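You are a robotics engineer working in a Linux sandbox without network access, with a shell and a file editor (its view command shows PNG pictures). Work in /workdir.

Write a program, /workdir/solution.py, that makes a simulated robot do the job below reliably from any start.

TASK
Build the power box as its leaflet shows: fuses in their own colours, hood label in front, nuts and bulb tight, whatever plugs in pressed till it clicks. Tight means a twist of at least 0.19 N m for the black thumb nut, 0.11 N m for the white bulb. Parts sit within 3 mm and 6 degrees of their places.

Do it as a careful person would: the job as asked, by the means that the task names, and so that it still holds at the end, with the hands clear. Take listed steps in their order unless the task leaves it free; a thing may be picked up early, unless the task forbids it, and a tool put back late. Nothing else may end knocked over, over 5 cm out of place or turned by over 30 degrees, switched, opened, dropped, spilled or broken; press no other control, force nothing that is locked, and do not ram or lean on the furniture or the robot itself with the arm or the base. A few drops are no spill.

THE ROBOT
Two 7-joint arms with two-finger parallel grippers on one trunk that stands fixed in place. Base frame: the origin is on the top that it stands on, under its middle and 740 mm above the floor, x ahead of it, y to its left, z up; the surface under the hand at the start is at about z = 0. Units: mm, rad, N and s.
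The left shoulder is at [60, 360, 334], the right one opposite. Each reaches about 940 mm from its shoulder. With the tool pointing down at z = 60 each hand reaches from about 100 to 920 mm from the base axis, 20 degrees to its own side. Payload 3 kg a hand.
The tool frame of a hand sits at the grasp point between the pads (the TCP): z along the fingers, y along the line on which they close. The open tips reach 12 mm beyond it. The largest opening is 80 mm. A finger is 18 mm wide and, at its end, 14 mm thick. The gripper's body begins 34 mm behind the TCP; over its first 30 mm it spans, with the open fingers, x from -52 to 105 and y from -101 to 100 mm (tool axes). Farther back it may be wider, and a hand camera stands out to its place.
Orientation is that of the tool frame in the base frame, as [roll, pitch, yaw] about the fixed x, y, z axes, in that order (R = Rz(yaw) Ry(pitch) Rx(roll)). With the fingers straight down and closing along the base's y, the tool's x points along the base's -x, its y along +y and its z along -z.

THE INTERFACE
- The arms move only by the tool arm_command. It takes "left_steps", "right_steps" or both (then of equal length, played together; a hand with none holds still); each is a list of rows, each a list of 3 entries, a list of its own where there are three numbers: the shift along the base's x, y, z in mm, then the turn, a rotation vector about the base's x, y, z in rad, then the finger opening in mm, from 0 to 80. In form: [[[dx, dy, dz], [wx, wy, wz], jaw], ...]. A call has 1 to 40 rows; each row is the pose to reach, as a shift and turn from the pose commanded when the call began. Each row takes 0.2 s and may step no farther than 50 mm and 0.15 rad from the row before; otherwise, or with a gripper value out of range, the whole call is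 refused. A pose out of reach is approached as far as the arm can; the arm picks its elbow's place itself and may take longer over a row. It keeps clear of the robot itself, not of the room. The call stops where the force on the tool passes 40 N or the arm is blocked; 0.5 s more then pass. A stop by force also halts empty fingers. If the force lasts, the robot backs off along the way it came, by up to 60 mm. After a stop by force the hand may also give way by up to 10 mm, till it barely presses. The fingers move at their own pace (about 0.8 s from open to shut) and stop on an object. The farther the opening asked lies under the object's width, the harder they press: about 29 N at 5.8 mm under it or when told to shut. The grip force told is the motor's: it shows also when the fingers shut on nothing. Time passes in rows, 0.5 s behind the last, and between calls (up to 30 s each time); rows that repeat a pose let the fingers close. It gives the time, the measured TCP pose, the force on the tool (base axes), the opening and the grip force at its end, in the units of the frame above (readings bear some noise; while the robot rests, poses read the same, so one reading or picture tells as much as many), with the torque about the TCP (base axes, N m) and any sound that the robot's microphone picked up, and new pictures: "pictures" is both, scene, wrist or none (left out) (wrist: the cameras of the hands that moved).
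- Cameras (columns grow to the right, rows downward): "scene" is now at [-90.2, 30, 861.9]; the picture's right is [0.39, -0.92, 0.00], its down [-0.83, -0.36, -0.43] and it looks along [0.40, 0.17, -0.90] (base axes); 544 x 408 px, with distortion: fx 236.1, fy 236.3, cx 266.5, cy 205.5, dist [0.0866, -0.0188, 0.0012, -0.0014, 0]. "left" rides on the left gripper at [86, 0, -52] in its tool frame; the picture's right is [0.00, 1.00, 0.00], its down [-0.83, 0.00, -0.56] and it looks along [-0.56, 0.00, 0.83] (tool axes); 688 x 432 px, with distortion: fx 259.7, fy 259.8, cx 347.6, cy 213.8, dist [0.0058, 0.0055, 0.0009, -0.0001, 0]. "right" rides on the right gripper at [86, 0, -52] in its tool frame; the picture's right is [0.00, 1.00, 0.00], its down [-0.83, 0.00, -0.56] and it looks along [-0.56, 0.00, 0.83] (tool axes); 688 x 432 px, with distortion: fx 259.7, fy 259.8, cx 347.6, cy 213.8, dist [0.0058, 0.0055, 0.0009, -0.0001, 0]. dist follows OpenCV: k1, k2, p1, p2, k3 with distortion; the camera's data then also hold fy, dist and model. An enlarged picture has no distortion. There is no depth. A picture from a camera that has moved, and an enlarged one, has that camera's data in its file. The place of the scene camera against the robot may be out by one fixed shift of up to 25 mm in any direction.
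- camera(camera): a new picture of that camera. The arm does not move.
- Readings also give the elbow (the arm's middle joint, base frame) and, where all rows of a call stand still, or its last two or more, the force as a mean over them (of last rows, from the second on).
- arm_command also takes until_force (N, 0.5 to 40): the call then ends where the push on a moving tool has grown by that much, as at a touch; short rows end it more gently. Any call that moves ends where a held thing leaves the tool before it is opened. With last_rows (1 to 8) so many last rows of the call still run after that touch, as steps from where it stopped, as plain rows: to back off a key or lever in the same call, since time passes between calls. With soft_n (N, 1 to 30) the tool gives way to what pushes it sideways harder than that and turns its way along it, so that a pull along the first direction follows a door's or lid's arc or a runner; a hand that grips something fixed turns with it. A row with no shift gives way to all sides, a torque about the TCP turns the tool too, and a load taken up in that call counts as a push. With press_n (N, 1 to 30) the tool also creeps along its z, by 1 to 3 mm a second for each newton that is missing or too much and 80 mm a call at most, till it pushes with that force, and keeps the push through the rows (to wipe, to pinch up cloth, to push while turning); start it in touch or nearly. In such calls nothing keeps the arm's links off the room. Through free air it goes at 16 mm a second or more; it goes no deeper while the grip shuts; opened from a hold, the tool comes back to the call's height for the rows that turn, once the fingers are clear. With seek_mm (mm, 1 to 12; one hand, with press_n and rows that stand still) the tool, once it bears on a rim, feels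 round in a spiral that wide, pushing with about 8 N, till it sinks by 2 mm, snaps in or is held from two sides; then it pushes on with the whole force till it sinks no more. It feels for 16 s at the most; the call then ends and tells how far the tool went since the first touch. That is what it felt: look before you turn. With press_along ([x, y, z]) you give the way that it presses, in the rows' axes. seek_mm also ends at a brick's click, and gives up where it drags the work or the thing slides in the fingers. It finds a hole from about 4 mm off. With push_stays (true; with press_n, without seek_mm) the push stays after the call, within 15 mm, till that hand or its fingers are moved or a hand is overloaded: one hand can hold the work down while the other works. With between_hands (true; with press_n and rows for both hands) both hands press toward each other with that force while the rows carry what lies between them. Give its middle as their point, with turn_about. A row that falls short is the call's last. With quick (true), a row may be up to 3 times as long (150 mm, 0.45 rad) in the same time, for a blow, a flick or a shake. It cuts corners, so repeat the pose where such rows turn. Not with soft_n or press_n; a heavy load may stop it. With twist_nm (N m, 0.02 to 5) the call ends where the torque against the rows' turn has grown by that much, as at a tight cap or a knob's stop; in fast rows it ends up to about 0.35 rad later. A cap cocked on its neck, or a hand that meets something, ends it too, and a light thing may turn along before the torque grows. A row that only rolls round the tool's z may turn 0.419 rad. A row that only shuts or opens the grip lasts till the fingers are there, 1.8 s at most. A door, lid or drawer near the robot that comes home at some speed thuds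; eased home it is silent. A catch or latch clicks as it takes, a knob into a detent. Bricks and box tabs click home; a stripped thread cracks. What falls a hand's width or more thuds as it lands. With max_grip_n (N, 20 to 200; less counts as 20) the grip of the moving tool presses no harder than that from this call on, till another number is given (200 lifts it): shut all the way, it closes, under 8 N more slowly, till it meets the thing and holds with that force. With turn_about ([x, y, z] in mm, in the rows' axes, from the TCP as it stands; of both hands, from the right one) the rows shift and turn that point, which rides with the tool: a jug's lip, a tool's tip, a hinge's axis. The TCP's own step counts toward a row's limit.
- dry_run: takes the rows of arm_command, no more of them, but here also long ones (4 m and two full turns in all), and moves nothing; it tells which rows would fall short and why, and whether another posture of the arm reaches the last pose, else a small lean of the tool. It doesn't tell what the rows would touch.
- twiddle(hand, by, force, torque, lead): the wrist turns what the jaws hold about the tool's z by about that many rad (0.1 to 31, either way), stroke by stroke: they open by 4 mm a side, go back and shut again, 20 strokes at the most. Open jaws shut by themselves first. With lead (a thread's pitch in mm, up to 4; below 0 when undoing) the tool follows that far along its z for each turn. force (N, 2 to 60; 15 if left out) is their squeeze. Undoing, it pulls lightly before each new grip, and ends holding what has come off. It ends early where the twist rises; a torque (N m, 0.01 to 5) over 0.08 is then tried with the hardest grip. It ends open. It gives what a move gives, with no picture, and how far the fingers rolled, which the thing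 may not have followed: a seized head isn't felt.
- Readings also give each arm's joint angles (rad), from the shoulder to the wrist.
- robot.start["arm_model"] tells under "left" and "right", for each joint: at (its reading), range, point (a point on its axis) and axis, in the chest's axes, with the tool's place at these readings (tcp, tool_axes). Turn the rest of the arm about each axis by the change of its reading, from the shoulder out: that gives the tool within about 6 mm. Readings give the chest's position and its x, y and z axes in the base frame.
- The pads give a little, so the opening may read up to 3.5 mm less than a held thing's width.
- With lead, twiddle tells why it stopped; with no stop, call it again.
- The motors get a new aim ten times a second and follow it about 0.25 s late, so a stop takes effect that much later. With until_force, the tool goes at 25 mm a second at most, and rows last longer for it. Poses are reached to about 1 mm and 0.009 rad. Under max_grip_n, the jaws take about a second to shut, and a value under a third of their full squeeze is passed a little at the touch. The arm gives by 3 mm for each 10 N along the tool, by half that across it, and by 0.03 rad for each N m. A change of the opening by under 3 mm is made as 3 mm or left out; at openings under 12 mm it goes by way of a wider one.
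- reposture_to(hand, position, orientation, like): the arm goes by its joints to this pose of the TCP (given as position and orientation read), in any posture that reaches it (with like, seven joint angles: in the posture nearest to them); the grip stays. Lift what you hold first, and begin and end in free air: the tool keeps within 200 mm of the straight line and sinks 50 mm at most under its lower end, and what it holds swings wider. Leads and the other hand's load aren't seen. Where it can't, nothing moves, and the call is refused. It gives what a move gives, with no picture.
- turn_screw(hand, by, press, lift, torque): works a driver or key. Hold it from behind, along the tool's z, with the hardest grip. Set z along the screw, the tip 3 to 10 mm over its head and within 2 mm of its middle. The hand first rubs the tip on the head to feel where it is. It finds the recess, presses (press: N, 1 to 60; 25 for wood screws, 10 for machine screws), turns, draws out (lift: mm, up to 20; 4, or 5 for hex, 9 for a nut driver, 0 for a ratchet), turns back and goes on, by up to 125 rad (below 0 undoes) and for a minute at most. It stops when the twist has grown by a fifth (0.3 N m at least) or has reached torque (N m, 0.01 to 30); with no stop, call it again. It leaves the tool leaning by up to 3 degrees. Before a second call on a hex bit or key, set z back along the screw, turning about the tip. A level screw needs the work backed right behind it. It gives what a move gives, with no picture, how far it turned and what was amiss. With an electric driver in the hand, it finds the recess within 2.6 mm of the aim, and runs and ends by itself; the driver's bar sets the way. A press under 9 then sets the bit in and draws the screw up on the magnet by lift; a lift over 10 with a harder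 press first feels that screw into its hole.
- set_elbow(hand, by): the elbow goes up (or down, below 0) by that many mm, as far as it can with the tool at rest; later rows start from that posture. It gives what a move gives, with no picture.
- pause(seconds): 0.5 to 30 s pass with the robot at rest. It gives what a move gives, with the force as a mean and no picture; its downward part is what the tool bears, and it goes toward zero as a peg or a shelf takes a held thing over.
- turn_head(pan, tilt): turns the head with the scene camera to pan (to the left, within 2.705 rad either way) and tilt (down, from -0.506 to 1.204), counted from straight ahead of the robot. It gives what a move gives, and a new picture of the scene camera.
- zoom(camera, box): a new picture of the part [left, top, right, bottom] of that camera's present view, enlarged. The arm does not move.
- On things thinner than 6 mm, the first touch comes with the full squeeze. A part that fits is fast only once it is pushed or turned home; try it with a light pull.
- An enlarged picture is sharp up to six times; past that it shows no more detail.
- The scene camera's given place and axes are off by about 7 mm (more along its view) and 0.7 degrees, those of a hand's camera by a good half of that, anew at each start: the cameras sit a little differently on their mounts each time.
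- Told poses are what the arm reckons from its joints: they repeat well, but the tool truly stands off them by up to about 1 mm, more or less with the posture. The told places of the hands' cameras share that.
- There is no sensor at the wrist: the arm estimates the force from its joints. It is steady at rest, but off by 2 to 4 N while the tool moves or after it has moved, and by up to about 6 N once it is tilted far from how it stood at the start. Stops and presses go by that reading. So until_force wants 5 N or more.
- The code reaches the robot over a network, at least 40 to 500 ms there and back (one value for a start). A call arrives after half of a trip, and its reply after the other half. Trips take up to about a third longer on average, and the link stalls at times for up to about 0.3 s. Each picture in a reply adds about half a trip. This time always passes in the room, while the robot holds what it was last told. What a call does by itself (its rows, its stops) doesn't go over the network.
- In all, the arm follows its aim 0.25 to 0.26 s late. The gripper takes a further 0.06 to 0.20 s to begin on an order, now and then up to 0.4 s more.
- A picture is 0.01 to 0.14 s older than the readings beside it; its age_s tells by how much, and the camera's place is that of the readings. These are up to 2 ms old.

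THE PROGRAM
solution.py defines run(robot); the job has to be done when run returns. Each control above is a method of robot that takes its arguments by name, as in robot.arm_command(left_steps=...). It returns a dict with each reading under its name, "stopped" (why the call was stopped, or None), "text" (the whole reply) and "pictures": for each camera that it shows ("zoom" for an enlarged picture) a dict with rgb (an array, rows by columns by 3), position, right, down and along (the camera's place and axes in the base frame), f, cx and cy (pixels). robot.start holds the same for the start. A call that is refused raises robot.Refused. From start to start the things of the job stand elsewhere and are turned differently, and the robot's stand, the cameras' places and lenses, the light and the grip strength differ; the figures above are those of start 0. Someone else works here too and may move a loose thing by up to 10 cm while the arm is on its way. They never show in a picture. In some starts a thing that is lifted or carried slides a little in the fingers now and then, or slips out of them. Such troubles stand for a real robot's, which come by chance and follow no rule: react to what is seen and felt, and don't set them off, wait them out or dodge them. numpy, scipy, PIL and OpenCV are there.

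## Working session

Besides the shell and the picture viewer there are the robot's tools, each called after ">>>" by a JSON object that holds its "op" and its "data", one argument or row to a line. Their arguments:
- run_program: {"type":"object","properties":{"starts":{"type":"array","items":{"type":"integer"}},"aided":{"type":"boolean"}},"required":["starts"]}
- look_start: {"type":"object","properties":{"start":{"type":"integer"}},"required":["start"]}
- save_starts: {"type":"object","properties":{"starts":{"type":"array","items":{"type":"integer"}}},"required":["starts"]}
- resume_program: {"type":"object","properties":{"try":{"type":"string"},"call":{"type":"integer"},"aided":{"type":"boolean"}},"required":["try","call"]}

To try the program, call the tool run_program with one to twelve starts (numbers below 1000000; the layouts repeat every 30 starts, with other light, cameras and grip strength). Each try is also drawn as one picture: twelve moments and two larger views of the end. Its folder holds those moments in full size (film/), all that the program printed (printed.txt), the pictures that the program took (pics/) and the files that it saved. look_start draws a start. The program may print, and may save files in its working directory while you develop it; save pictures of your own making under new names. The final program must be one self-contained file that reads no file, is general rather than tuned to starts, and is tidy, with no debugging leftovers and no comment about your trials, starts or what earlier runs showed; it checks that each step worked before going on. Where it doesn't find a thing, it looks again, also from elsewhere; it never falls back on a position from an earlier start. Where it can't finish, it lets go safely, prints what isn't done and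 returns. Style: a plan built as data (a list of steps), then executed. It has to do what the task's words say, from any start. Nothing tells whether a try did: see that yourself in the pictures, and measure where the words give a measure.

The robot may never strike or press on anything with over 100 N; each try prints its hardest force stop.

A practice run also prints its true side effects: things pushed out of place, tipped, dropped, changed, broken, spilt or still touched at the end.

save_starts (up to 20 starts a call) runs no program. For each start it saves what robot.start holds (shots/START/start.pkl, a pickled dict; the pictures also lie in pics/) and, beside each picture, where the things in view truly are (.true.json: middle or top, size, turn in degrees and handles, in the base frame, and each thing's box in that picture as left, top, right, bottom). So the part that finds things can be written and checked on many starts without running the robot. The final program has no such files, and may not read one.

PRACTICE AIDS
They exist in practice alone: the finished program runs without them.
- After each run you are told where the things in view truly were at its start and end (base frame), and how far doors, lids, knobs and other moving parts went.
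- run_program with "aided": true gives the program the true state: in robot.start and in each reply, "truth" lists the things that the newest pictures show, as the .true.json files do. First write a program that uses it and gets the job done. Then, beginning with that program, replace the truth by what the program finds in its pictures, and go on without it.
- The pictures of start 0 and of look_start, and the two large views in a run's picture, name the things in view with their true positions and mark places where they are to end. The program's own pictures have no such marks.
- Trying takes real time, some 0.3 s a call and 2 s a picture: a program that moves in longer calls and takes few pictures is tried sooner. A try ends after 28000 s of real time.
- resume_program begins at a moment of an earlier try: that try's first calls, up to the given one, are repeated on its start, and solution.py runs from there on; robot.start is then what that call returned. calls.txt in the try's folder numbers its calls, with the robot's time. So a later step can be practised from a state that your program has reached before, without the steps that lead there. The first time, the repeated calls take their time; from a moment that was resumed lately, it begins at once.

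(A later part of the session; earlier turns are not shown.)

```bash
cd /workdir; cat dev/mont.py; ls runs/068_start322/pics | grep png | awk -F_ '$1>=745 && $1<=830' | tr '\n' ' '; echo; ls runs/068_start322/pics | tail -4; cat runs/068_start322/pics/$(ls runs/068_start322/pics | grep json | tail -1); echo; sed -n '205,219p' src/40_parts.py; sed -n '1,125p' src/40_parts.py | grep -n "class Kind" ; sed -n '/^class Kind/,/^[A-Z_]* = /p' src/40_parts.py
```

```text
#!/usr/bin/env python3
"""mont.py out cols scale files... : montage"""
import sys, cv2, numpy as np, os
def mont(out, cols, scale, files, labels=None):
    ims=[]
    for i,f in enumerate(files):
        im=cv2.imread(f) if isinstance(f,str) else f.copy()
        if im.shape[1]>700 and isinstance(f,str) and f.endswith('.jpg'): im=cv2.resize(im,(688,432),interpolation=cv2.INTER_AREA)
        if scale!=1: im=cv2.resize(im,None,fx=scale,fy=scale,interpolation=cv2.INTER_CUBIC if scale>1 else cv2.INTER_AREA)
        lab=labels[i] if labels else (os.path.basename(f)[:-4] if isinstance(f,str) else str(i))
        cv2.putText(im,lab,(3,14),0,.45,(0,0,0),3);cv2.putText(im,lab,(3,14),0,.45,(0,255,255),1)
        ims.append(im)
    h=max(i.shape[0] for i in ims);w=max(i.shape[1] for i in ims)
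    rows=(len(ims)+cols-1)//cols
    M=np.zeros((rows*h,cols*w,3),np.uint8)
    for k,im in enumerate(ims):
        M[k//cols*h:k//cols*h+im.shape[0],k%cols*w:k%cols*w+im.shape[1]]=im
    cv2.imwrite(out,M)
if __name__=='__main__':
    mont(sys.argv[1],int(sys.argv[2]),float(sys.argv[3]),sys.argv[4:])
748_zoom.png 751_zoom.png 753_zoom.png 756_zoom.png 768_zoom.png 769_zoom.png 773_zoom.png 795_zoom.png 798_zoom.png 804_zoom.png 807_zoom.png 808_zoom.png 811_zoom.png 817_zoom.png 819_zoom.png 827_zoom.png 828_zoom.png 
998_zoom.json
998_zoom.png
999_zoom.json
999_zoom.png
{"position": [298.6, 315.2, 304.6], "right": [-0.0044, 1.0, 0.0025], "down": [0.9214, 0.0051, -0.3885], "along": [-0.3885, 0.0006, -0.9214], "f": 510.8, "cx": 30.3, "cy": 7.9, "age_s": 0.034}
    (about(X, 90), about(X, 180)), twin=about(X, 180))
HOOD = Kind("hood", [
    block(0, 0, 283.4, 139.6, 0, 105, "orange"), block(0, 0, 69.5, 14, 122.5, 135, "dark", 1),
    *both(lambda s: block(30 * s, 0, 9, 12, 105, 122.5, "dark", edges=False)),
    lathe(-92, 0, [(14, 105), (14, 124.5)], "white"), circle(-92, 0, 9, 124.5),
    lathe(92, 0, [(13, 105), (13, 121.5)], "dark"), circle(92, 0, 7.5, 121.5)], "orange", 1,
    (Grip(90, 14, 130, (129,), (0, 4)), Grip(0, 69.5, 130, (129,), (0, 4))), perch=14, twin=about(Z, 180))
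PLUG = Kind("plug", [
    lathe(0, 0, [(4.75, 0), (4.75, 13)], "red"), lathe(0, 0, [(12, 13), (12, 19)], "red"),
    lathe(0, 0, [(7.3, 19), (7.3, 26.5)], "red"),
    lathe(0, 0, [(11.5, 26.5), (12.8, 28), (12.8, 40.3), (11.3, 42)], "red")], "red", ROUND,
    (Grip(0, 25.5, 36, (33, 29)),), (about(X, 86), about(X, 180)), 6, True, about(X, 180))
BULB = Kind("bulb", [
    lathe(0, 0, [(6, 0), (6, 14)], "mirror"), lathe(0, 0, [(9, 14), (11, 24)], "white"), lathe(0, 0, GLOBE, "white")],
    "white", ROUND, (Grip(0, 45, 46, (43.5,), (2,), (0, -25, 25, -50, 50)),), (about(X, 68),), 6, True)
69:class Kind:
class Kind:
    """`symmetry` counts the like poses in a full turn about z; `lying` lists the other ways to rest on a table;
    `perch` is how high it stands in its holder, and a `shaky` one is better put down lying.
    After the turn `twin` it looks nearly the same; if that is `subtle`, it shows only from very near."""
    name: str
    solids: list
    colour: str
    symmetry: int = 1
    grips: tuple = ()
    lying: tuple = ()
    perch: float = 0
    shaky: bool = False
    twin: np.ndarray = None
    subtle: bool = False

    @cached_property
    def radius(self):
        return np.linalg.norm(np.ptp(np.vstack([s.rings.reshape(-1, 3) for s in self.solids]), axis=0)) / 2

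    @cached_property
    def shape(self):
        return Shape(self.solids, np.clip(self.radius / 40, 0.7, 2.5))

    @cached_property
    def middle(self):
        return (self.shape.corners.min(0) + self.shape.corners.max(0)) / 2

    @cached_property
    def skin(self):
        return self.shape.skin(np.clip(self.radius / 8, 5, 12))

    @cached_property
    def spins(self):
        return [flat(0, 0, yaw=360 * k / self.symmetry) for k in range(self.symmetry)]

    @cached_property
    def holds(self):
        """The ways to hold it from straight above, and all ways to hold it."""
        return [Holds(self, list(possible_holds(self, slanted))) for slanted in (False, True)]

    @cached_property
    def paint(self):
        """Points on the bare coloured faces: their places, normals and indices into COLOURS."""
        patches = []
        for index, solid in enumerate(self.solids):
            if solid.colour in COLOURS:
                points, normals = solid.surface(min(self.radius / 7, 15))
                bare = self.shape.gaps(points + 0.4 * normals) > 0
                for mark in (s for s in self.solids[index + 1:] if s.mark):
                    planes = mark.faces()[2]
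                    bare &= ((points - 0.5 * normals) @ planes[:, :3].T > planes[:, 3]).any(1)
                patches.append(np.c_[points, normals, np.full(len(points), list(COLOURS).index(solid.colour))][bare])
        patches = np.vstack(patches)
        return patches[:, :3], patches[:, 3:6], patches[:, 6].astype(int)

    @cached_property
    def heart(self):
        """The middle of the faces in its main colour."""
        return self.paint[0][self.paint[2] == list(COLOURS).index(self.colour)].mean(0)

    def plain(self, frame):
        """The like pose of a round part that has its x level and its y rising; any other part's as it is."""
        if self.symmetry != ROUND or abs(frame.R[2, 2]) > 0.9999:
            return frame
        return frame @ flat(0, 0, yaw=np.degrees(np.arctan2(-frame.R[2, 0], frame.R[2, 1])))

    def nearest(self, frame, other):
        """Of the poses that are like `frame`, the one that is turned least from the other."""
        R, pitch = frame.R.T @ other.R, 360 / self.symmetry
        yaw = np.degrees(np.arctan2(R[1, 0] - R[0, 1], R[0, 0] + R[1, 1]))
        return frame @ flat(0, 0, yaw=yaw if self.symmetry == ROUND else pitch * round(yaw / pitch))

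    def alike(self, a, b, mm, degrees=12):
        """Whether two poses of the part differ by less than this, at its middle."""
        return (a @ Frame(self.middle)).is_near(self.nearest(b, a) @ Frame(self.middle), mm, degrees)

    def twin_of(self, frame):
        return frame @ Frame(self.middle, self.twin) @ Frame(-self.middle)

    def lowest(self, frame):
        return frame(self.shape.corners)[:, 2].min()

    def resting(self, x, y, R, level=0.0):
        """The part turned by R, with its middle over (x, y) and its lowest point on the level."""
        return Frame((*((x, y) - (R @ self.middle)[:2]), level - (self.shape.corners @ R[2]).min()), R)


def both(make):
    return [make(side) for side in (-1, 1)]


def fuse(colour):
    return Kind(f"{colour} fuse", [
        block(0, 0, 29, 9, 12, 34, colour, 1), *both(lambda s: block(8.5 * s, 0, 7.8, 1.5, 0, 12, "mirror")),
        *both(lambda s: slot(8.5 * s, 0, 4, 2.4, 34, "mirror"))], colour, 2,
        (Grip(90, 9, 27, (23,)), Grip(0, 29, 27, (17, 22, 27), DEPTHS)), (about(X, 90), about(Y, 90)), 8, True)


WELLS = [(x, y) for x in (-80, -40, 0) for y in (-26, 26)]
```

```bash
cd /workdir; sed -n '/^def stances/,$p;/^def usualness/,$p' src/50_search.py | head -150; grep -n "def " src/50_search.py
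```

```text
def usualness(kind, frame, floor=0):
    """A bonus for standing upright on the table or in a holder, none for resting in a known way, a penalty for any other pose."""
    slopes = np.abs(np.arccos(np.clip([R[2, 2] for R in (frame.R, np.eye(3), *kind.lying)], -1, 1)))
    like = np.abs(slopes[1:] - slopes[0]) < 0.09
    rests = np.abs(kind.lowest(frame) - np.array([0, kind.perch, floor])) < max(2, kind.radius / 35)
    return 0.08 if like[0] and rests[:2].any() else 0.0 if like.any() and rests.any() else -0.08


@dataclass
class Find:
    """A pose, how well its edges and its colours match the picture (1 at best), and the edges and area that it explains."""
    frame: Frame
    support: float
    match: float
    evidence: np.ndarray
    bonus: float

    @property
    def likeness(self):
        return (self.support + self.match) / 2


def likeliest(finds):
    most = 1 + np.abs([find.evidence for find in finds]).max(0)
    return max(finds, key=lambda find: 0.5 * find.likeness + 0.35 * (find.evidence / most).sum() + find.bonus)


class Search:
    """A search for a kind of thing in some views, among others (shape, frame) that may hide it or hold it up."""

    def __init__(self, kind, tints, others):
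        self.kind, self.tints, self.others = kind, tints, others
        self.relief, self.tried = Relief(others), []

    def floor(self, points):
        return self.relief.heights(points, 0)

    def area(self, places, axes):
        return sum(t.agreement(self.kind, places, axes)[0] for t in self.tints)

    def peaks(self, spots, heights, count):
        """The points over the spots, at these heights, around which the main colour shows most."""
        kind, grid = self.kind, np.vstack([np.c_[spots, np.broadcast_to(z, len(spots))] for z in heights])
        heat = sum(t.around(kind.colour, grid, kind.radius / 3) for t in self.tints)
        for _ in range(count):
            best = grid[heat.argmax()]
            heat[np.linalg.norm((grid - best) * (1, 1, 0.5), axis=1) < 0.7 * kind.radius] = -np.inf
            self.tried.append(best)
            yield best

    def colour_pose(self, hearts, turns, lift, free=(0, 0, 1)):
        """The pose that covers the colours best, sought from each of the places with each of the turns.

        It turns only about the `free` axes; `lift` tells from its heart and its skin how far it has to rise."""
        def best_of(hearts, axes):
            places, shape = (hearts - axes @ kind.heart).reshape(-1, 3), axes.shape[:2]
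            rise = lift(hearts.reshape(-1, 3), placed(kind.skin, places, axes.reshape(-1, 3, 3)))[:, None] * Z
            scores = self.area(places + rise, axes.reshape(-1, 3, 3)).reshape(shape)
            best = np.arange(len(scores)), scores.argmax(1)
            return (hearts + rise.reshape(*shape, 3))[best], axes[best], scores[best]

        kind, rng = self.kind, np.random.default_rng(0)
        hearts, axes = np.broadcast_arrays(np.array(list(hearts))[:, None, :, None], np.array(turns))
        hearts, axes, scores = best_of(hearts[..., 0], axes)
        for size, keep in zip(np.geomspace(2, 0.06, 14), (12, 8, 6, 4, 3, 3, 2, 2, 2, 2, 2, 2, 2, 2)):
            top = np.argsort(-scores)[:keep]
            steps = rng.normal(size=(len(top), 50, 6)) * np.linspace(0, size, 50)[:, None]
            spins = Rotation.from_rotvec(steps[..., 3:].reshape(-1, 3) * free * 0.3).as_matrix().reshape(len(top), 50, 3, 3)
            hearts, axes, scores = best_of(hearts[top, None] + steps[..., :3] * kind.radius / 4, spins @ axes[top, None])
        best = scores.argmax()
        return Frame(hearts[best] - axes[best] @ kind.heart, axes[best])

    def standing(self, points):
        """The level of an upright thing at each place: in a holder if there is anything, else on the table."""
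        return self.kind.perch * (self.floor(points) > 0)

    def into_place(self, hearts, skins):
        return self.standing(hearts) - skins[..., 2].min(1)

    def onto_floor(self, hearts, skins):
        return self.floor(hearts) - skins[..., 2].min(1)

    def into_touch(self, hearts, skins):
        """The rise after which a pose neither floats nor is sunk in, but for a few points that may be in a hole."""
        gaps = np.sort(skins[..., 2] - self.floor(skins))
        return np.maximum(np.clip(0, -gaps[:, gaps.shape[1] // 5], 3 - gaps[:, 0]), -skins[..., 2].min(1))

    def quarter_turns(self, pose):
        """The pose, and those of its quarter turns about the vertical that the colours can't tell from it."""
        heart, kept = pose(self.kind.heart), []
        poses = [Frame(heart, about(Z, yaw)) @ pose.shifted(-heart) for yaw in (0, 180, 90, 270)]
        areas = self.area(*stacked(poses))
        for turned, area in zip(poses, areas):
            if not kept or (area > 0.7 * areas[0] and not any(self.kind.alike(turned, other, 7) for other in kept)):
                kept.append(self.kind.plain(turned))
        return kept

    def slid(self, pose, rise):
        """A pose that is moved along the nearest camera's line of sight until it has risen by so much."""
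        sight = min((pose(self.kind.middle) - t.view.frame.p for t in self.tints), key=np.linalg.norm)
        return pose.shifted(sight * rise / sight[2])

    def settled(self, pose):
        """An upright pose, stood on the table or in a holder if that isn't far."""
        rise = self.standing(pose.p) - pose.p[2]
        return self.slid(pose, rise) if pose.R[2, 2] > 0.99 and abs(rise) < 8 else pose

    def lain(self, pose):
        """A pose that is nearly one of lying on a floor, made exactly so; any other is only kept out of the table."""
        kind, pose = self.kind, self.slid(pose, max(0, -1.5 - self.kind.lowest(pose)))
        floor = self.floor(pose(kind.heart))
        for R, spin in itertools.product(kind.lying, kind.spins[:1 if kind.symmetry == ROUND else None]):
            up = kind.plain(pose).R @ (R @ spin.R)[2]
            if angle_between(up, Z) < 9 and abs(kind.lowest(pose) - floor) < 4:
                return kind.resting(*pose(kind.middle)[:2], turn(np.cross(up, Z)) @ pose.R, floor)
        return pose

    def guesses(self, spots):
        """Poses worth a closer look, each with its doubt."""
        kind, floors, shift = self.kind, self.floor(spots), 2 + self.kind.radius / 60
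        stances, turns = (np.eye(3), *kind.lying), np.array([about(Z, yaw) for yaw in np.arange(0, 360, 12)])
        cov = doubt((shift, shift, RESTING), (0.5 + kind.shaky, 0.5 + kind.shaky, 1 + 60 * shift / kind.radius))
        options = [(np.eye(3), self.standing(spots), self.into_place)]
        options += [(R, floors, self.onto_floor) for R in stances[not floors.any():] if kind.grips]
        for R, levels, lift in options:
            hearts = self.peaks(spots, [levels + kind.resting(0, 0, R)(kind.heart)[2]], 5)
            yield from ((turned, cov) for turned in self.quarter_turns(self.colour_pose(hearts, turns @ R, lift)))
        if kind.grips:
            hearts = self.peaks(spots, np.arange(10, min(floors.max(), 120) + 70, 14), 4)
            yield kind.plain(self.colour_pose(hearts, np.vstack([turns @ R for R in stances]), self.into_touch, 1)), doubt(shift, 5)

    def plausibility(self, frame):
        """How usual a pose is, less a penalty if it floats or is sunk into other things, other than into a holder."""
        kind, heart = self.kind, frame(self.kind.heart)
        perched = kind.perch and frame.R[2, 2] > 0.95 and abs(frame.p[2] - kind.perch) < 4 and heart[2] > self.floor(heart)
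        amiss = 0 if perched else abs(self.into_touch(heart[None], frame(kind.skin)[None])[0])
        return usualness(kind, frame, self.floor(heart)) - min(amiss / 50, 0.25)

    def appraise(self, pose, cov, bonus=0.0):
        """Fits a pose to each view by itself, as the cameras don't quite agree."""
        kind = self.kind
        fits = [fit_edges([(kind.shape, t.view)], pose, cov, self.others) for t in self.tints]
        area, shown = sum(np.ravel(t.agreement(kind, *stacked([fit.frame]))) for t, fit in zip(self.tints, fits))
        found, length = np.array([fit.support * fit.shown for fit in fits]) + 1e-6, sum(fit.shown for fit in fits)
        frame = pose.nudged(np.average([pose.step_to(fit.frame) for fit in fits], 0, found))
        support, match = found.sum() / max(length, 25), area / max(shown, 0.12 * len(kind.paint[0]))
        return Find(frame, support, match, np.array([found.sum() - 0.3 * length, area]), bonus + self.plausibility(frame))

    def near(self, spots, expected=(), rounds=3):
        """The likeliest find near the spots; `expected` may hold more guesses."""
10:def table_colour(view):
17:def suitabilities(rgb, table):
19:    def suitability(bounds):
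36:    def __init__(self, view, table):
46:    def of(self, colour):
49:    def cover(self, corners, margin):
63:    def reserve(self, corners):
67:    def explain(self, items):
80:    def confine(self, outline):
86:    def at(self, colours, points):
92:    def around(self, colour, points, radius):
101:    def agreement(self, kind, places, axes):
112:def table_outline(tints):
121:def within(outline, points, margin=0):
128:def usualness(kind, frame, floor=0):
146:    def likeness(self):
150:def likeliest(finds):
158:    def __init__(self, kind, tints, others):
162:    def floor(self, points):
165:    def area(self, places, axes):
168:    def peaks(self, spots, heights, count):
178:    def colour_pose(self, hearts, turns, lift, free=(0, 0, 1)):
182:        def best_of(hearts, axes):
200:    def standing(self, points):
204:    def into_place(self, hearts, skins):
207:    def onto_floor(self, hearts, skins):
210:    def into_touch(self, hearts, skins):
215:    def quarter_turns(self, pose):
225:    def slid(self, pose, rise):
230:    def settled(self, pose):
235:    def lain(self, pose):
245:    def guesses(self, spots):
259:    def plausibility(self, frame):
266:    def appraise(self, pose, cov, bonus=0.0):
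276:    def near(self, spots, expected=(), rounds=3):
```

```bash
cd /workdir; P=runs/068_start322/pics; ls $P | grep png | sort -n | awk -F_ '$1>=790 && $1<=900' | tr '\n' ' '; python dev/mont.py /tmp/m322.png 6 0.33 $(ls $P | grep png | sort -n | awk -F_ -v p=$P '$1>=795 && $1<=880{print p"/"$0}' | head -30)
P=runs/068_start321/pics; grep -n " 15[0-9][0-9]\.\| 16[0-9][0-9]\." runs/068_start321/calls.txt | sed -n '1p;$p'; awk '$2>1650{print; exit}' runs/068_start321/calls.txt; awk '$2>1894{print; exit}' runs/068_start321/calls.txt; python dev/mont.py /tmp/m321.png 8 0.25 $(ls $P | grep png | sort -n | awk -F_ -v p=$P '$1>=960 && $1<=1200{print p"/"$0}' | head -64)
```

```text
795_zoom.png 798_zoom.png 804_zoom.png 807_zoom.png 808_zoom.png 811_zoom.png 817_zoom.png 819_zoom.png 827_zoom.png 828_zoom.png 831_zoom.png 832_zoom.png 833_zoom.png 836_zoom.png 837_zoom.png 838_zoom.png 839_zoom.png 852_zoom.png 864_zoom.png 867_zoom.png 876_zoom.png 882_zoom.png 883_zoom.png 886_zoom.png 891_zoom.png 892_zoom.png 895_zoom.png 898_zoom.png 899_zoom.png 900_zoom.png 826:826 1500.4 s arm_command
918:918 1697.8 s reposture_to
899 1652.0 s arm_command
1049 1894.1 s arm_command
```

View /tmp/m322.png

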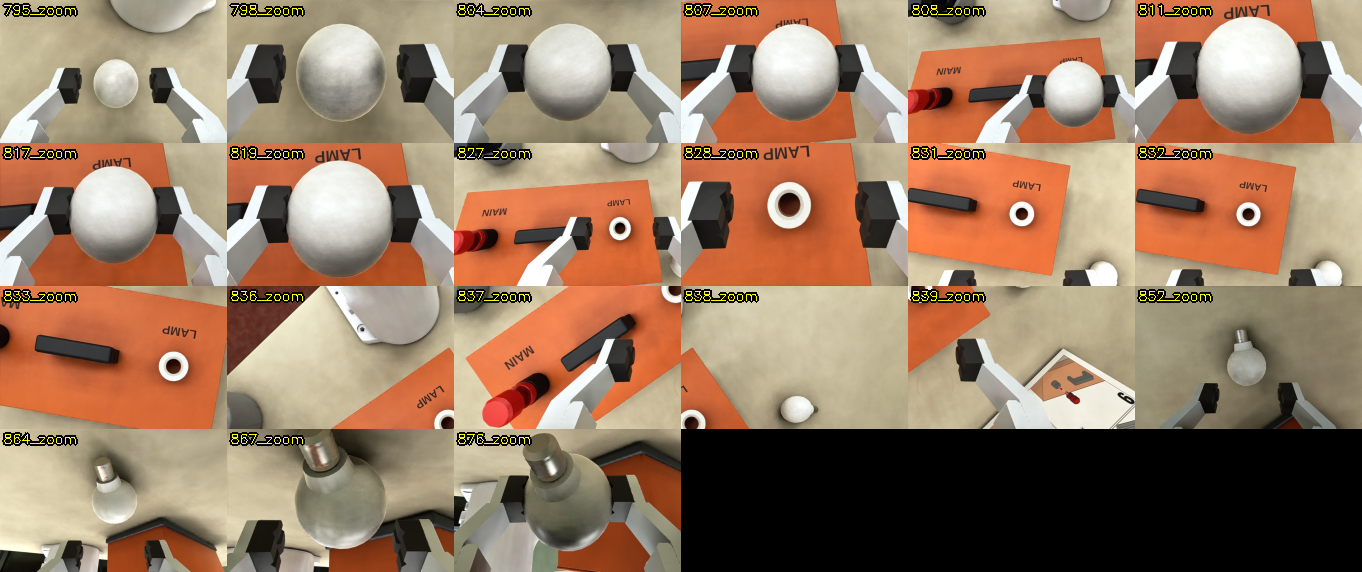

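View /tmp/m321.png

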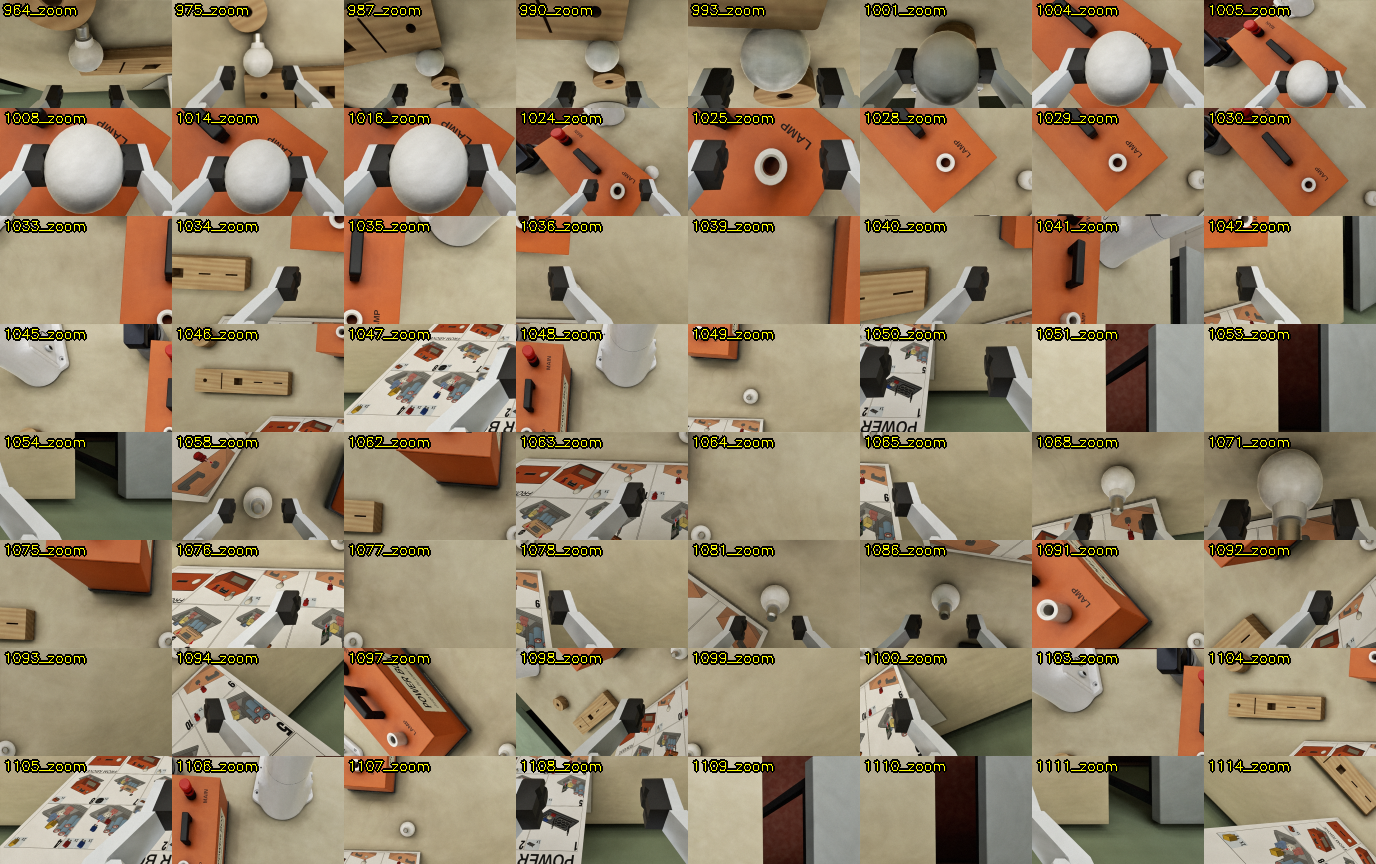

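```bash
cd /workdir; P=runs/068_start322/pics; python dev/mont.py /tmp/m322.png 6 0.33 $(ls $P | grep png | sort -n | awk -F_ -v p=$P '$1>=876 && $1<=912{print p"/"$0}' | head -18); sed -n '868,905p' runs/068_start322/calls.txt | tr '\n' ';'; sed -n '1,67p' src/40_parts.py; grep -n "GLOBE" src/40_parts.py | head -1; sed -n '/^class Stop/,/^def exchanges/p' src/60_room.py
```

```text
868 1215.5 s zoom;869 1215.7 s zoom;870 1215.9 s zoom;871 1216.1 s zoom;872 1225.8 s reposture_to;873 1226.7 s arm_command;874 1226.8 s zoom;875 1227.0 s zoom;876 1227.2 s zoom;877 1227.4 s zoom;878 1229.4 s zoom;879 1237.1 s reposture_to;880 1237.9 s arm_command;881 1238.1 s zoom;882 1238.3 s zoom;883 1238.5 s zoom;884 1238.7 s zoom;885 1248.4 s reposture_to;886 1249.2 s arm_command;887 1249.4 s zoom;888 1249.6 s zoom;889 1249.8 s zoom;890 1250.0 s zoom;891 1253.7 s reposture_to;892 1254.5 s arm_command;893 1254.6 s zoom;894 1254.8 s zoom;895 1255.0 s zoom;896 1255.2 s zoom;897 1264.1 s reposture_to;898 1264.9 s arm_command;899 1265.0 s zoom;900 1265.3 s zoom;901 1265.5 s zoom;902 1265.7 s zoom;903 1274.8 s reposture_to;904 1275.6 s arm_command;905 1275.8 s zoom;

# ---------------------------------------------------------------------------
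# The gripper, in its tool frame
# ---------------------------------------------------------------------------

def slab(x, y, z):
    """A level rectangle between two pairs of bounds."""
    return ring(np.mean(x), np.mean(y), z, np.ptp(x), np.ptp(y))


def loft(*rings):
    return Solid(rings, None, edges=False)


FINGER = Shape([loft(slab((-8.8, 9), (0, 15), -6.4), slab((-8.8, 9), (0, 14.2), 9.5), slab((-7, 7), (0, 13), 11.3)),
                loft(slab((-10.4, 10.4), (15, 24), -21.3), slab((-9, 9), (8, 15.4), -6.4)),
                loft(slab((-11.4, 11.4), (11.5, 26.5), -36), slab((-11.4, 11.4), (11.5, 26), -22))])
PALM = Shape([loft(slab((-32, 32), (-101, 101), -110), slab((-32, 32), (-101, 101), -85),
                   slab((-21, 21), (-101, 101), -60), slab((-14, 14), (-100, 100), -34)),
              loft(slab((-52, -28), (-16, 16), -84), slab((-52, -28), (-16, 16), -46)),
              loft(slab((73, 110), (-16, 16), -87), slab((73, 110), (-16, 16), -47)),
              loft(slab((28, 82), (-12, 12), -100), slab((28, 82), (-12, 12), -70)),
              lathe(0, 0, [(46, -200), (46, -110)], None, 12, edges=False)])
HAND_BALLS = np.array([*((0, y, z, 21) for y in (-80, -40, 0, 40, 80) for z in (-53, -93)), (91, 0, -65, 15),
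                       (57, 0, -86, 19), (-27, 0, -62, 28), *((0, 0, z, 44) for z in (-138, -195, -245)),
                       (0, 24, 6, 3), (0, -24, 6, 3), (0, 34, -28, 12), (0, -34, -28, 12)])
FINGER_SKIN, PALM_SKIN = FINGER.skin(4), PALM.skin(11)
PAD = np.array([(x, 0, z) for x in np.arange(-8.5, 9) for z in np.arange(-6, 11.3)])
FINGER_EDGES = np.array([
    [(9.0, 9.37, 9.1), (9.11, 9.32, -6.4)], [(8.05, 0.59, 9.77), (8.98, 14.2, 9.36)],
    [(8.98, 14.2, 9.36), (9.14, 14.25, -6.38)], [(9.12, 7.94, -6.42), (-7.87, 7.97, -6.38)],
    [(-7.87, 7.97, -6.38), (-7.94, 0.29, -6.15)], [(9.12, 7.94, -6.42), (10.52, 16.61, -21.57)],
    [(9.14, 15.41, -6.13), (10.41, 24.06, -21.03)], [(11.39, 11.62, -23.57), (10.88, 15.91, -23.32)]])


def finger_frames(opening):
    return [flat(0, opening / 2), flat(0, -opening / 2, yaw=180)]


def finger_lines(opening):
    one = FINGER_EDGES + Y * opening / 2
    return Lines(*np.concatenate([one, one * (1, -1, 1)]).transpose(1, 0, 2))


# ---------------------------------------------------------------------------
# The parts; each frame sits under the middle of the part as it stands when built in
# ---------------------------------------------------------------------------

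ROUND = 24
DEPTHS = (0, 4, 8, 11, 13, 15, 17)


@dataclass(frozen=True)
class Grip:
    """The pads close across `width`, along the bearing `across` of the part.

    `height` is where they hold it from straight above, `slanted` where they may hold it at a slant, and
    `depths` how far back from those places they may stay. On a ball they may also be rolled."""
    across: float
    width: float
    height: float
    slanted: tuple = ()
    depths: tuple = (0, 4, 8)
    rolls: tuple = (0,)


169:GLOBE = [(22.5 * np.cos(a), 43.5 + 22.5 * np.sin(a)) for a in np.radians(np.arange(-60, 85, 12))]
class Stop:
    """A part at one pose, and the holds that each arm can take on it there."""

    def __init__(self, holds, frame, rooms, rise=HOVER):
        kind, frame = holds.kind, holds.kind.plain(frame)
        self.holds, self.rooms, self.rise = holds, rooms, rise
        self.places, self.axes = frame(holds.places), frame.R @ holds.axes
        self.load = frame(kind.skin[::5]) if kind.radius > 60 else None
        usable = (np.abs(self.axes[:, 2, 1]) < (0.17 if kind.symmetry == ROUND else 0.6)) & (self.axes[:, 2, 2] < -0.2)
        self.costs, self.solved = {}, {arm: {} for arm in rooms}
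        for arm, room in rooms.items():
            self.costs[arm] = cost = np.full(len(usable), np.inf)
            near = usable & (np.linalg.norm(self.places - arm.chain.shoulder, axis=1) < 960)
            for jaw in np.unique(holds.jaw[near]):
                some = near & (holds.jaw == jaw)
                cost[some] = room.crowding(self.places[some], self.axes[some], jaw)
            eyes = self.places[near] + self.axes[near] @ arm.camera.p + 25 * Z
            cost[near] += ~room.over(np.linspace(frame(kind.middle), eyes, 12, axis=1)[:, 2:], 1.5, 0)
            cost += 1 + self.axes[:, 2, 2] + kind.radius / 50 * np.maximum(0, -self.axes[:, 2, 0] - 0.3)

    def family_costs(self, arm):
        return self.costs[arm].reshape(len(self.holds.price), -1).min(1)

    def ways(self, arm, families):
        """For each of these families the ways in which the arm can take one of its holds."""
        solved, new = self.solved[arm], [f for f in families if f not in self.solved[arm]]
        costs = np.where(np.isin(self.holds.family, new), self.costs[arm], np.inf)
        solved.update({f: [] for f in new})
        for i, way in ways_to(arm, self.rooms[arm], self.places, self.axes, self.holds.jaw, costs, self.rise, self.load).items():
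            solved[self.holds.family[i]].append(way)
        return [solved[f] for f in families]

    def all_ways(self):
        return [way for arm in self.rooms for ways in self.ways(arm, range(len(self.holds.price))) for way in ways]


def crampedness(kind, frame, rooms):
    """The cost of the least crowded hold on a part at a pose."""
    return min(costs.min() for costs in Stop(kind.holds[1], frame, rooms).costs.values())


def stops(kind, frame, rooms, rise=HOVER):
    """The stops at a pose by level, made when first needed: 0 with the holds from above, 1 with all holds."""
    return cache(lambda level: Stop(kind.holds[level], frame, rooms, rise))


@dataclass
class Transfer:
    cost: float = np.inf
    take: Way = None
    leave: Way = None


def cheapest(*transfers):
    return min(transfers, key=lambda transfer: transfer.cost)


def best_transfer(starts, ends, bound=np.inf):
    """The cheapest transfer between the stops at two poses, if it costs less than the bound."""
    best = Transfer()
    for level in (0, 1):
        if level and min(best.cost, bound) < 4:
            break
        start, end = starts(level), ends(level)
        for arm in start.rooms:
            floor = start.holds.price + start.family_costs(arm) + end.family_costs(arm)
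            order = np.argsort(floor)[:np.isfinite(floor).sum()]
            for families in np.split(order, range(24, len(order), 24)):
                if len(families) == 0 or floor[families[0]] > min(best.cost, bound) - 0.5:
                    break
                for f, takes, leaves in zip(families, start.ways(arm, families), end.ways(arm, families)):
                    for take, leave in itertools.product(takes, leaves):
                        cost = start.holds.price[f] + take.effort + leave.cost + 0.1 * np.abs(take.q - leave.q).max()
                        if cost < min(best.cost, bound):
                            best = Transfer(cost, take, leave)
    return best


def hands_clear(tools, jaws):
    """Whether two hands clear each other, holding or just opened, and as either one draws back."""
    for (first, second), (jaw, other) in zip(itertools.permutations(tools), itertools.permutations(jaws)):
        relative = first.inv @ second
        points = relative(np.vstack([finger_skin(other), finger_skin(other - JAW_ROOM), PALM_SKIN]))
        for shift in (0, *(back * way for back in (12, 30, 60) for way in (Z, -relative.R[:, 2]))):
            fingers = (FINGER.gaps(f.inv(points + shift)).min() for f in finger_frames(jaw) + finger_frames(jaw - JAW_ROOM))
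            if any(gap < 2.5 for gap in fingers) or PALM.gaps(points + shift).min() < 8:
                return False
    return True


def exchanges(holds, costs, end, taker):
```

View /tmp/m322.png

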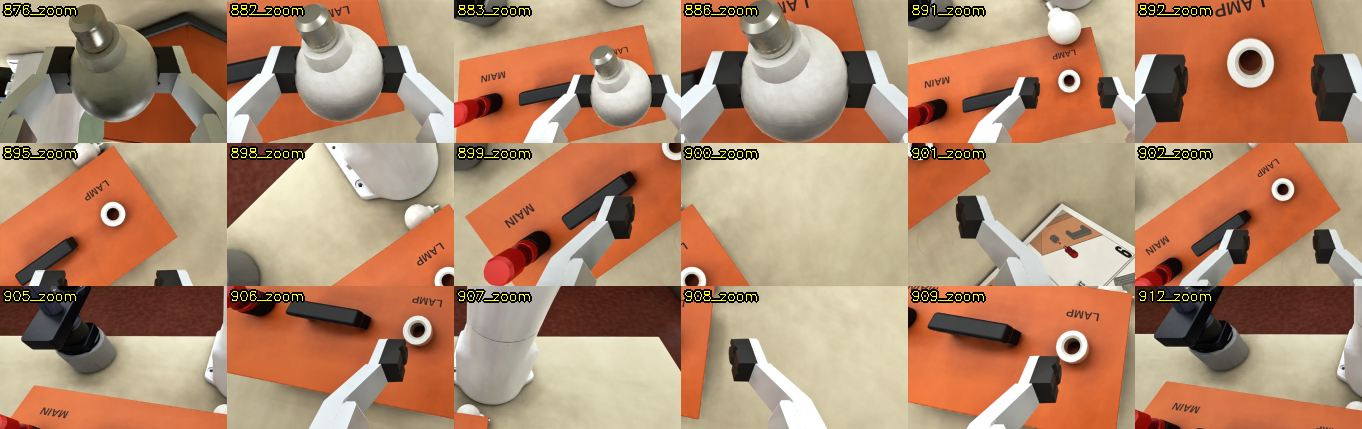

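```bash
cd /workdir; cat src/20_view.py | sed -n '1,185p'; sed -n '276,290p' src/50_search.py; sed -n '/^def possible_holds/,/^class Way/p' src/60_room.py | head -70
```

```text
# ---------------------------------------------------------------------------
# Pictures
# ---------------------------------------------------------------------------

FAINT_EDGE = 0.08

# Bounds of log(red / green), log(blue / green) and log(brightness), each against the table's.
COLOURS = {
    "table": ((-0.07, 0.06), (-0.07, 0.06), (-0.5, 0.5)), "wood": ((0.05, 0.26), (-0.45, -0.07), (-0.9, 1)),
    "red": ((0.72, 9), (-0.4, 0.5), (-9, 9)), "orange": ((0.27, 1.0), (-9, -0.2), (-9, 9)),
    "yellow": ((-0.2, 0.3), (-9, -0.42), (-1.1, 9)), "green": ((-9, -0.16), (-0.8, 0.12), (-9, -0.2)),
    "blue": ((-9, -0.14), (0.3, 9), (-9, 9)), "white": ((-0.25, 0.08), (0.06, 0.36), (-0.4, 9)),
    "dark": ((-0.25, 0.12), (0.02, 0.38), (-9, -0.38)), "steel": ((-0.25, 0.08), (0.06, 0.38), (-9, 9))}
COLOURS["print"] = COLOURS["white"]
BLACK = ((-0.3, 0.3), (-0.3, 0.4), (-9, -1.15))


class View:
    """One picture without distortion, with its camera; `correction` is the camera's true frame within the told one."""

    def __init__(self, picture, correction=Frame()):
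        self.rgb = np.ascontiguousarray(picture["rgb"])
        u, _, vt = np.linalg.svd(np.array([picture["right"], picture["down"], picture["along"]], float).T)
        self.told = Frame(picture["position"], u @ vt)
        self.frame = self.told @ correction
        self.focal = np.array([picture["f"], picture.get("fy", picture["f"])], float)
        self.centre = np.array([picture["cx"], picture["cy"]], float)
        self.size = np.array(self.rgb.shape[1::-1])
        self.screens = []

    @cached_property
    def tones(self):
        """Log colours, in which an edge between dark faces counts like one between bright faces."""
        return cv2.GaussianBlur(np.log(self.rgb.astype(np.float32) + 25), (0, 0), 0.8)

    @cached_property
    def grain(self):
        """The direction of the edge at each pixel as (cos, sin) of twice its normal's angle; zero off edges."""
        gx, gy = (cv2.Sobel(self.tones, cv2.CV_32F, *order, ksize=1) for order in ((1, 0), (0, 1)))
        power = (gx * gx + gy * gy).mean(-1)
        pooled = np.maximum(cv2.dilate(power, np.ones((5, 5))), 0) + FAINT_EDGE ** 2
        return np.dstack([(gx * gx - gy * gy).mean(-1), 2 * (gx * gy).mean(-1)]) / pooled[..., None]

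    def depth(self, points):
        return (points - self.frame.p) @ self.frame.R[:, 2]

    def before(self, corners):
        """Points that span the part of a convex body that lies before the camera."""
        depth = self.depth(corners) - 10
        front, back = depth > 0, depth <= 0
        share = depth[front, None] / (depth[front, None] - depth[back])
        cuts = corners[front, None] + share[..., None] * (corners[back] - corners[front, None])
        return np.vstack([corners[front], cuts.reshape(-1, 3)])

    def project(self, points):
        v = (np.asarray(points, float) - self.frame.p) @ self.frame.R
        return np.clip(v[..., :2] / np.maximum(v[..., 2:], 1e-3), -100, 100) * self.focal + self.centre

    def inside(self, pixels, margin=0):
        x, y = np.moveaxis(pixels, -1, 0)
        return (np.minimum(x, y) >= margin) & (x <= self.size[0] - 1 - margin) & (y <= self.size[1] - 1 - margin)

    def cut(self, points, border):
        """The part of this view that holds the points, with so many mm around them."""
        pixels, pad = self.project(points), 12 + border * self.focal[0] / max(self.depth(points).min(), 50)
        low = np.clip(pixels.min(0) - pad, 0, self.size - 8).astype(int)
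        high = np.clip(pixels.max(0) + pad, low + 8, self.size).astype(int)
        part = object.__new__(View)
        vars(part).update(frame=self.frame, focal=self.focal, screens=self.screens, size=high - low,
                          centre=self.centre - low, rgb=self.rgb[low[1]:high[1], low[0]:high[0]])
        return part

    def screened(self, points, others=()):
        """Which points are behind the robot's fingers or one of the other (shape, frame) pairs."""
        hidden = np.zeros(len(points), bool)
        for shape, frame in [*self.screens, *others]:
            back = frame.inv
            hidden |= shape.hides(back(self.frame.p), back(points))
        return hidden


def sample(image, pixels):
    pixels = pixels.astype(np.float32)
    return cv2.remap(image, pixels[..., 0], pixels[..., 1], cv2.INTER_LINEAR, borderMode=cv2.BORDER_REPLICATE)


class Edges:
    """The edge points of a shape that show in one view, and how their pixels follow a step of the shape."""

    def __init__(self, shape, frame, view, others=()):
        index = shape.seen_edges(frame.inv(view.frame.p))
        points = frame(shape.points[index])
        keep = view.inside(view.project(points), 3) & (view.depth(points) > 20)
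        keep[keep] = ~view.screened(points[keep], others)
        index, self.points, self.view = index[keep], points[keep], view
        self.arms, self.weight = self.points - frame.p, shape.weight[index]
        self.pixels = view.project(self.points)
        self.along = unit(view.project(self.points + 0.1 * shape.tangents[index] @ frame.R.T) - self.pixels)
        self.across = self.along[:, ::-1] * (1, -1)
        slope = np.stack([((view.project(self.points + 0.1 * e) - self.pixels) * self.across).sum(1) * 10
                          for e in np.eye(3)], 1)
        self.rates = np.c_[slope, np.cross(self.arms, slope)]
        self.scale = view.focal[0] / view.depth(self.points)

    def scores(self, steps, blur):
        """How well the edges run along the picture's after each of these steps, give or take `blur` mm."""
        some = slice(None, None, len(self.points) // 150 + 1)
        grain = cv2.GaussianBlur(self.view.grain, (0, 0), max(1.0, blur * self.scale.mean()))
        moved = self.points[some] + steps[:, None, :3] + np.cross(steps[:, None, 3:], self.arms[some])
        nx, ny = self.across[some].T
        agreement = (sample(grain, self.view.project(moved)) * np.c_[nx * nx - ny * ny, 2 * nx * ny]).sum(-1)
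        return agreement @ self.weight[some] * some.step * max(1.0, blur * self.scale.mean())

    def probe(self, reach):
        """Reads the picture across each edge point, `reach` mm to either side."""
        half = int(np.clip(np.ceil(reach * self.scale.max()), 3, 60))
        line = self.pixels[:, None] + self.across[:, None] * np.arange(-half - 2, half + 3)[:, None]
        tones = sum(sample(self.view.tones, line + self.along[:, None] * s) for s in (-2, 0, 2)) / 3
        rise = np.sqrt(((tones[:, 2:] - tones[:, :-2]) ** 2).mean(-1))
        before, here, after = rise[:, :-2], rise[:, 1:-1], rise[:, 2:]
        self.peaks = np.where((here > before) & (here >= after), here ** 2 / (here ** 2 + FAINT_EDGE ** 2), 0)
        self.places = np.arange(-half, half + 1) + np.clip(
            0.5 * (before - after) / np.minimum(before - 2 * here + after, -1e-6), -1, 1)

    def match(self, step, spread):
        """After this step: the offset in pixels of the likeliest edge for each point, and its weight."""
        width = np.maximum(spread * self.scale, 0.7)[:, None]
        merit = self.peaks * np.exp(-0.5 * ((self.places - (self.rates @ step)[:, None]) / width) ** 2)
        best = np.arange(len(merit)), merit.argmax(1)
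        return self.places[best], merit[best] * self.weight


def doubt(shift, degrees, R=np.eye(3), pivot=(0, 0, 0)):
    """Covariance of a pose from its spreads along and about the axes R, which meet `pivot` away from its origin."""
    sigma = np.r_[np.broadcast_to(shift, 3), np.radians(np.broadcast_to(degrees, 3))]
    root = np.block([[R, cross_matrix(pivot) @ R], [0 * R, R]]) * sigma
    return root @ root.T


@dataclass
class Fit:
    """A fitted pose with its covariance, the share of its edges that were found, and how many show."""
    frame: Frame
    cov: np.ndarray
    support: float = 0.0
    shown: float = 0.0


def fit_edges(pairs, guess, cov, others=()):
    """The pose near `guess` at which the edges of the (shape, view) pairs lie on those in the pictures."""
    def edges_at(frame):
        return [e for e in (Edges(shape, frame, view, others) for shape, view in pairs) if len(e.points) > 3]

    frame, prior, root = guess, np.linalg.inv(cov), np.linalg.cholesky(cov)
    pairs = [(shape, view.cut(guess(shape.corners), 10 + 3 * np.sqrt(cov.max()))) for shape, view in pairs]
    edges = edges_at(frame)
    if not edges:
        return Fit(guess, cov)
    spread = np.sqrt(np.mean(np.concatenate([((e.rates @ root) ** 2).sum(1) / e.scale ** 2 for e in edges])))
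    draws, share = np.random.default_rng(0).normal(size=(1500, 6)), 1.0
    while spread * share > 0.8 and edges:
        steps = np.vstack([np.zeros(6), draws @ root.T * share * 1.2])
        total = steps + guess.step_to(frame)
        merit = sum(e.scores(steps, 0.3 * spread * share) for e in edges) / sum(e.weight.sum() for e in edges)
        frame = frame.nudged(steps[np.argmax(merit - 0.004 * (total @ prior * total).sum(1))])
        edges, share = edges_at(frame), share / 2
    for spread in (0.9, 0.5, 0.25, 0.15):
        edges = edges_at(frame)
        if not edges:
            return Fit(guess, cov)
        rates = np.vstack([e.rates for e in edges])
        trust = np.concatenate([0.1 / (0.4 ** 2 + (0.1 * e.scale) ** 2) for e in edges])
        step = np.zeros(6)
        for e in edges:
            e.probe(3 * spread)
        for _ in range(6):
            offsets, found = np.concatenate([e.match(step, spread) for e in edges], 1)
            information = rates.T @ (rates * (found * trust)[:, None]) + prior
            step = np.linalg.solve(information, rates.T @ (found * trust * offsets) - prior @ guess.step_to(frame))
        support = sum(e.match(step, 0.3)[1].sum() for e in edges)
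        frame = frame.nudged(step)
    shown = sum(e.weight.sum() for e in edges)
    return Fit(frame, np.linalg.inv(information), support / shown, shown)
    def near(self, spots, expected=(), rounds=3):
        """The likeliest find near the spots; `expected` may hold more guesses."""
        kind, finds = self.kind, [self.appraise(*guess) for guess in (*expected, *self.guesses(spots))]
        best = likeliest(finds)
        if kind.twin is not None:
            best = likeliest([*finds, self.appraise(kind.twin_of(best.frame), doubt(1 + kind.radius / 60, 1))])
        if kind.grips and best.support < 0.55:
            best = likeliest([best, self.appraise(best.frame, doubt(4, 5, pivot=best.frame.R @ kind.middle))])
        best.frame = self.lain(best.frame)
        spots = spots[np.linalg.norm(spots[:, None] - np.array(self.tried)[:, :2], axis=2).min(1) > 25]
        if best.likeness > 0.55 or rounds == 1 or len(spots) == 0:
            return best
        return max(best, self.near(spots, (), rounds - 1), key=lambda find: find.likeness + find.bonus)
def possible_holds(kind, slanted):
    """Yields (tool frame within the part's, opening, price) for the holds from above, and those at a slant if asked."""
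    for rank, grip in enumerate(kind.grips):
        stations = [(0, 0, grip.height, 0, 0.0)] + [
            (pitch, roll, height, depth, 3 + abs(pitch) / 60 + abs(roll) / 40 + 0.3 * k + depth / 10)
            for pitch in np.arange(-172.5, 181, 7.5) for roll in grip.rolls
            for k, height in enumerate(grip.slanted) for depth in grip.depths if slanted]
        for (pitch, roll, height, depth, price), flip in itertools.product(stations, (0, 180)[:1 + kind.symmetry % 2]):
            R = about(Z, grip.across + 90 + flip) @ about(Y, 180 + pitch) @ about(Z, roll)
            hold = Frame(height * Z - depth * R[:, 2], R)
            area = (kind.shape.gaps(hold(PAD + (grip.width / 2 - 1) * Y)) < 0).sum() if price else np.inf
            if area > 6 and PALM.gaps(hold.inv(kind.skin)).min() > 3 and kind.shape.gaps(hold(finger_skin(grip.width + 3))).min() > 1:
                yield hold, grip.width + JAW_ROOM, price + 1.2 * rank + 40 / area


class Holds:
    """Holds on a kind of part, each with all those that differ from it only by the part's symmetry.

    Within such a family, one hold may end a transfer that another one began."""

    def __init__(self, kind, holds):
        frames, jaws, prices = zip(*holds)
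        self.kind, self.price = kind, np.array(prices)
        self.places, self.axes = stacked([spin @ hold for hold in frames for spin in kind.spins])
        self.family = np.arange(len(self.places)) // kind.symmetry
        self.jaw = np.array(jaws)[self.family]

    def frame(self, index):
        return Frame(self.places[index], self.axes[index])


@dataclass
class Way:
```

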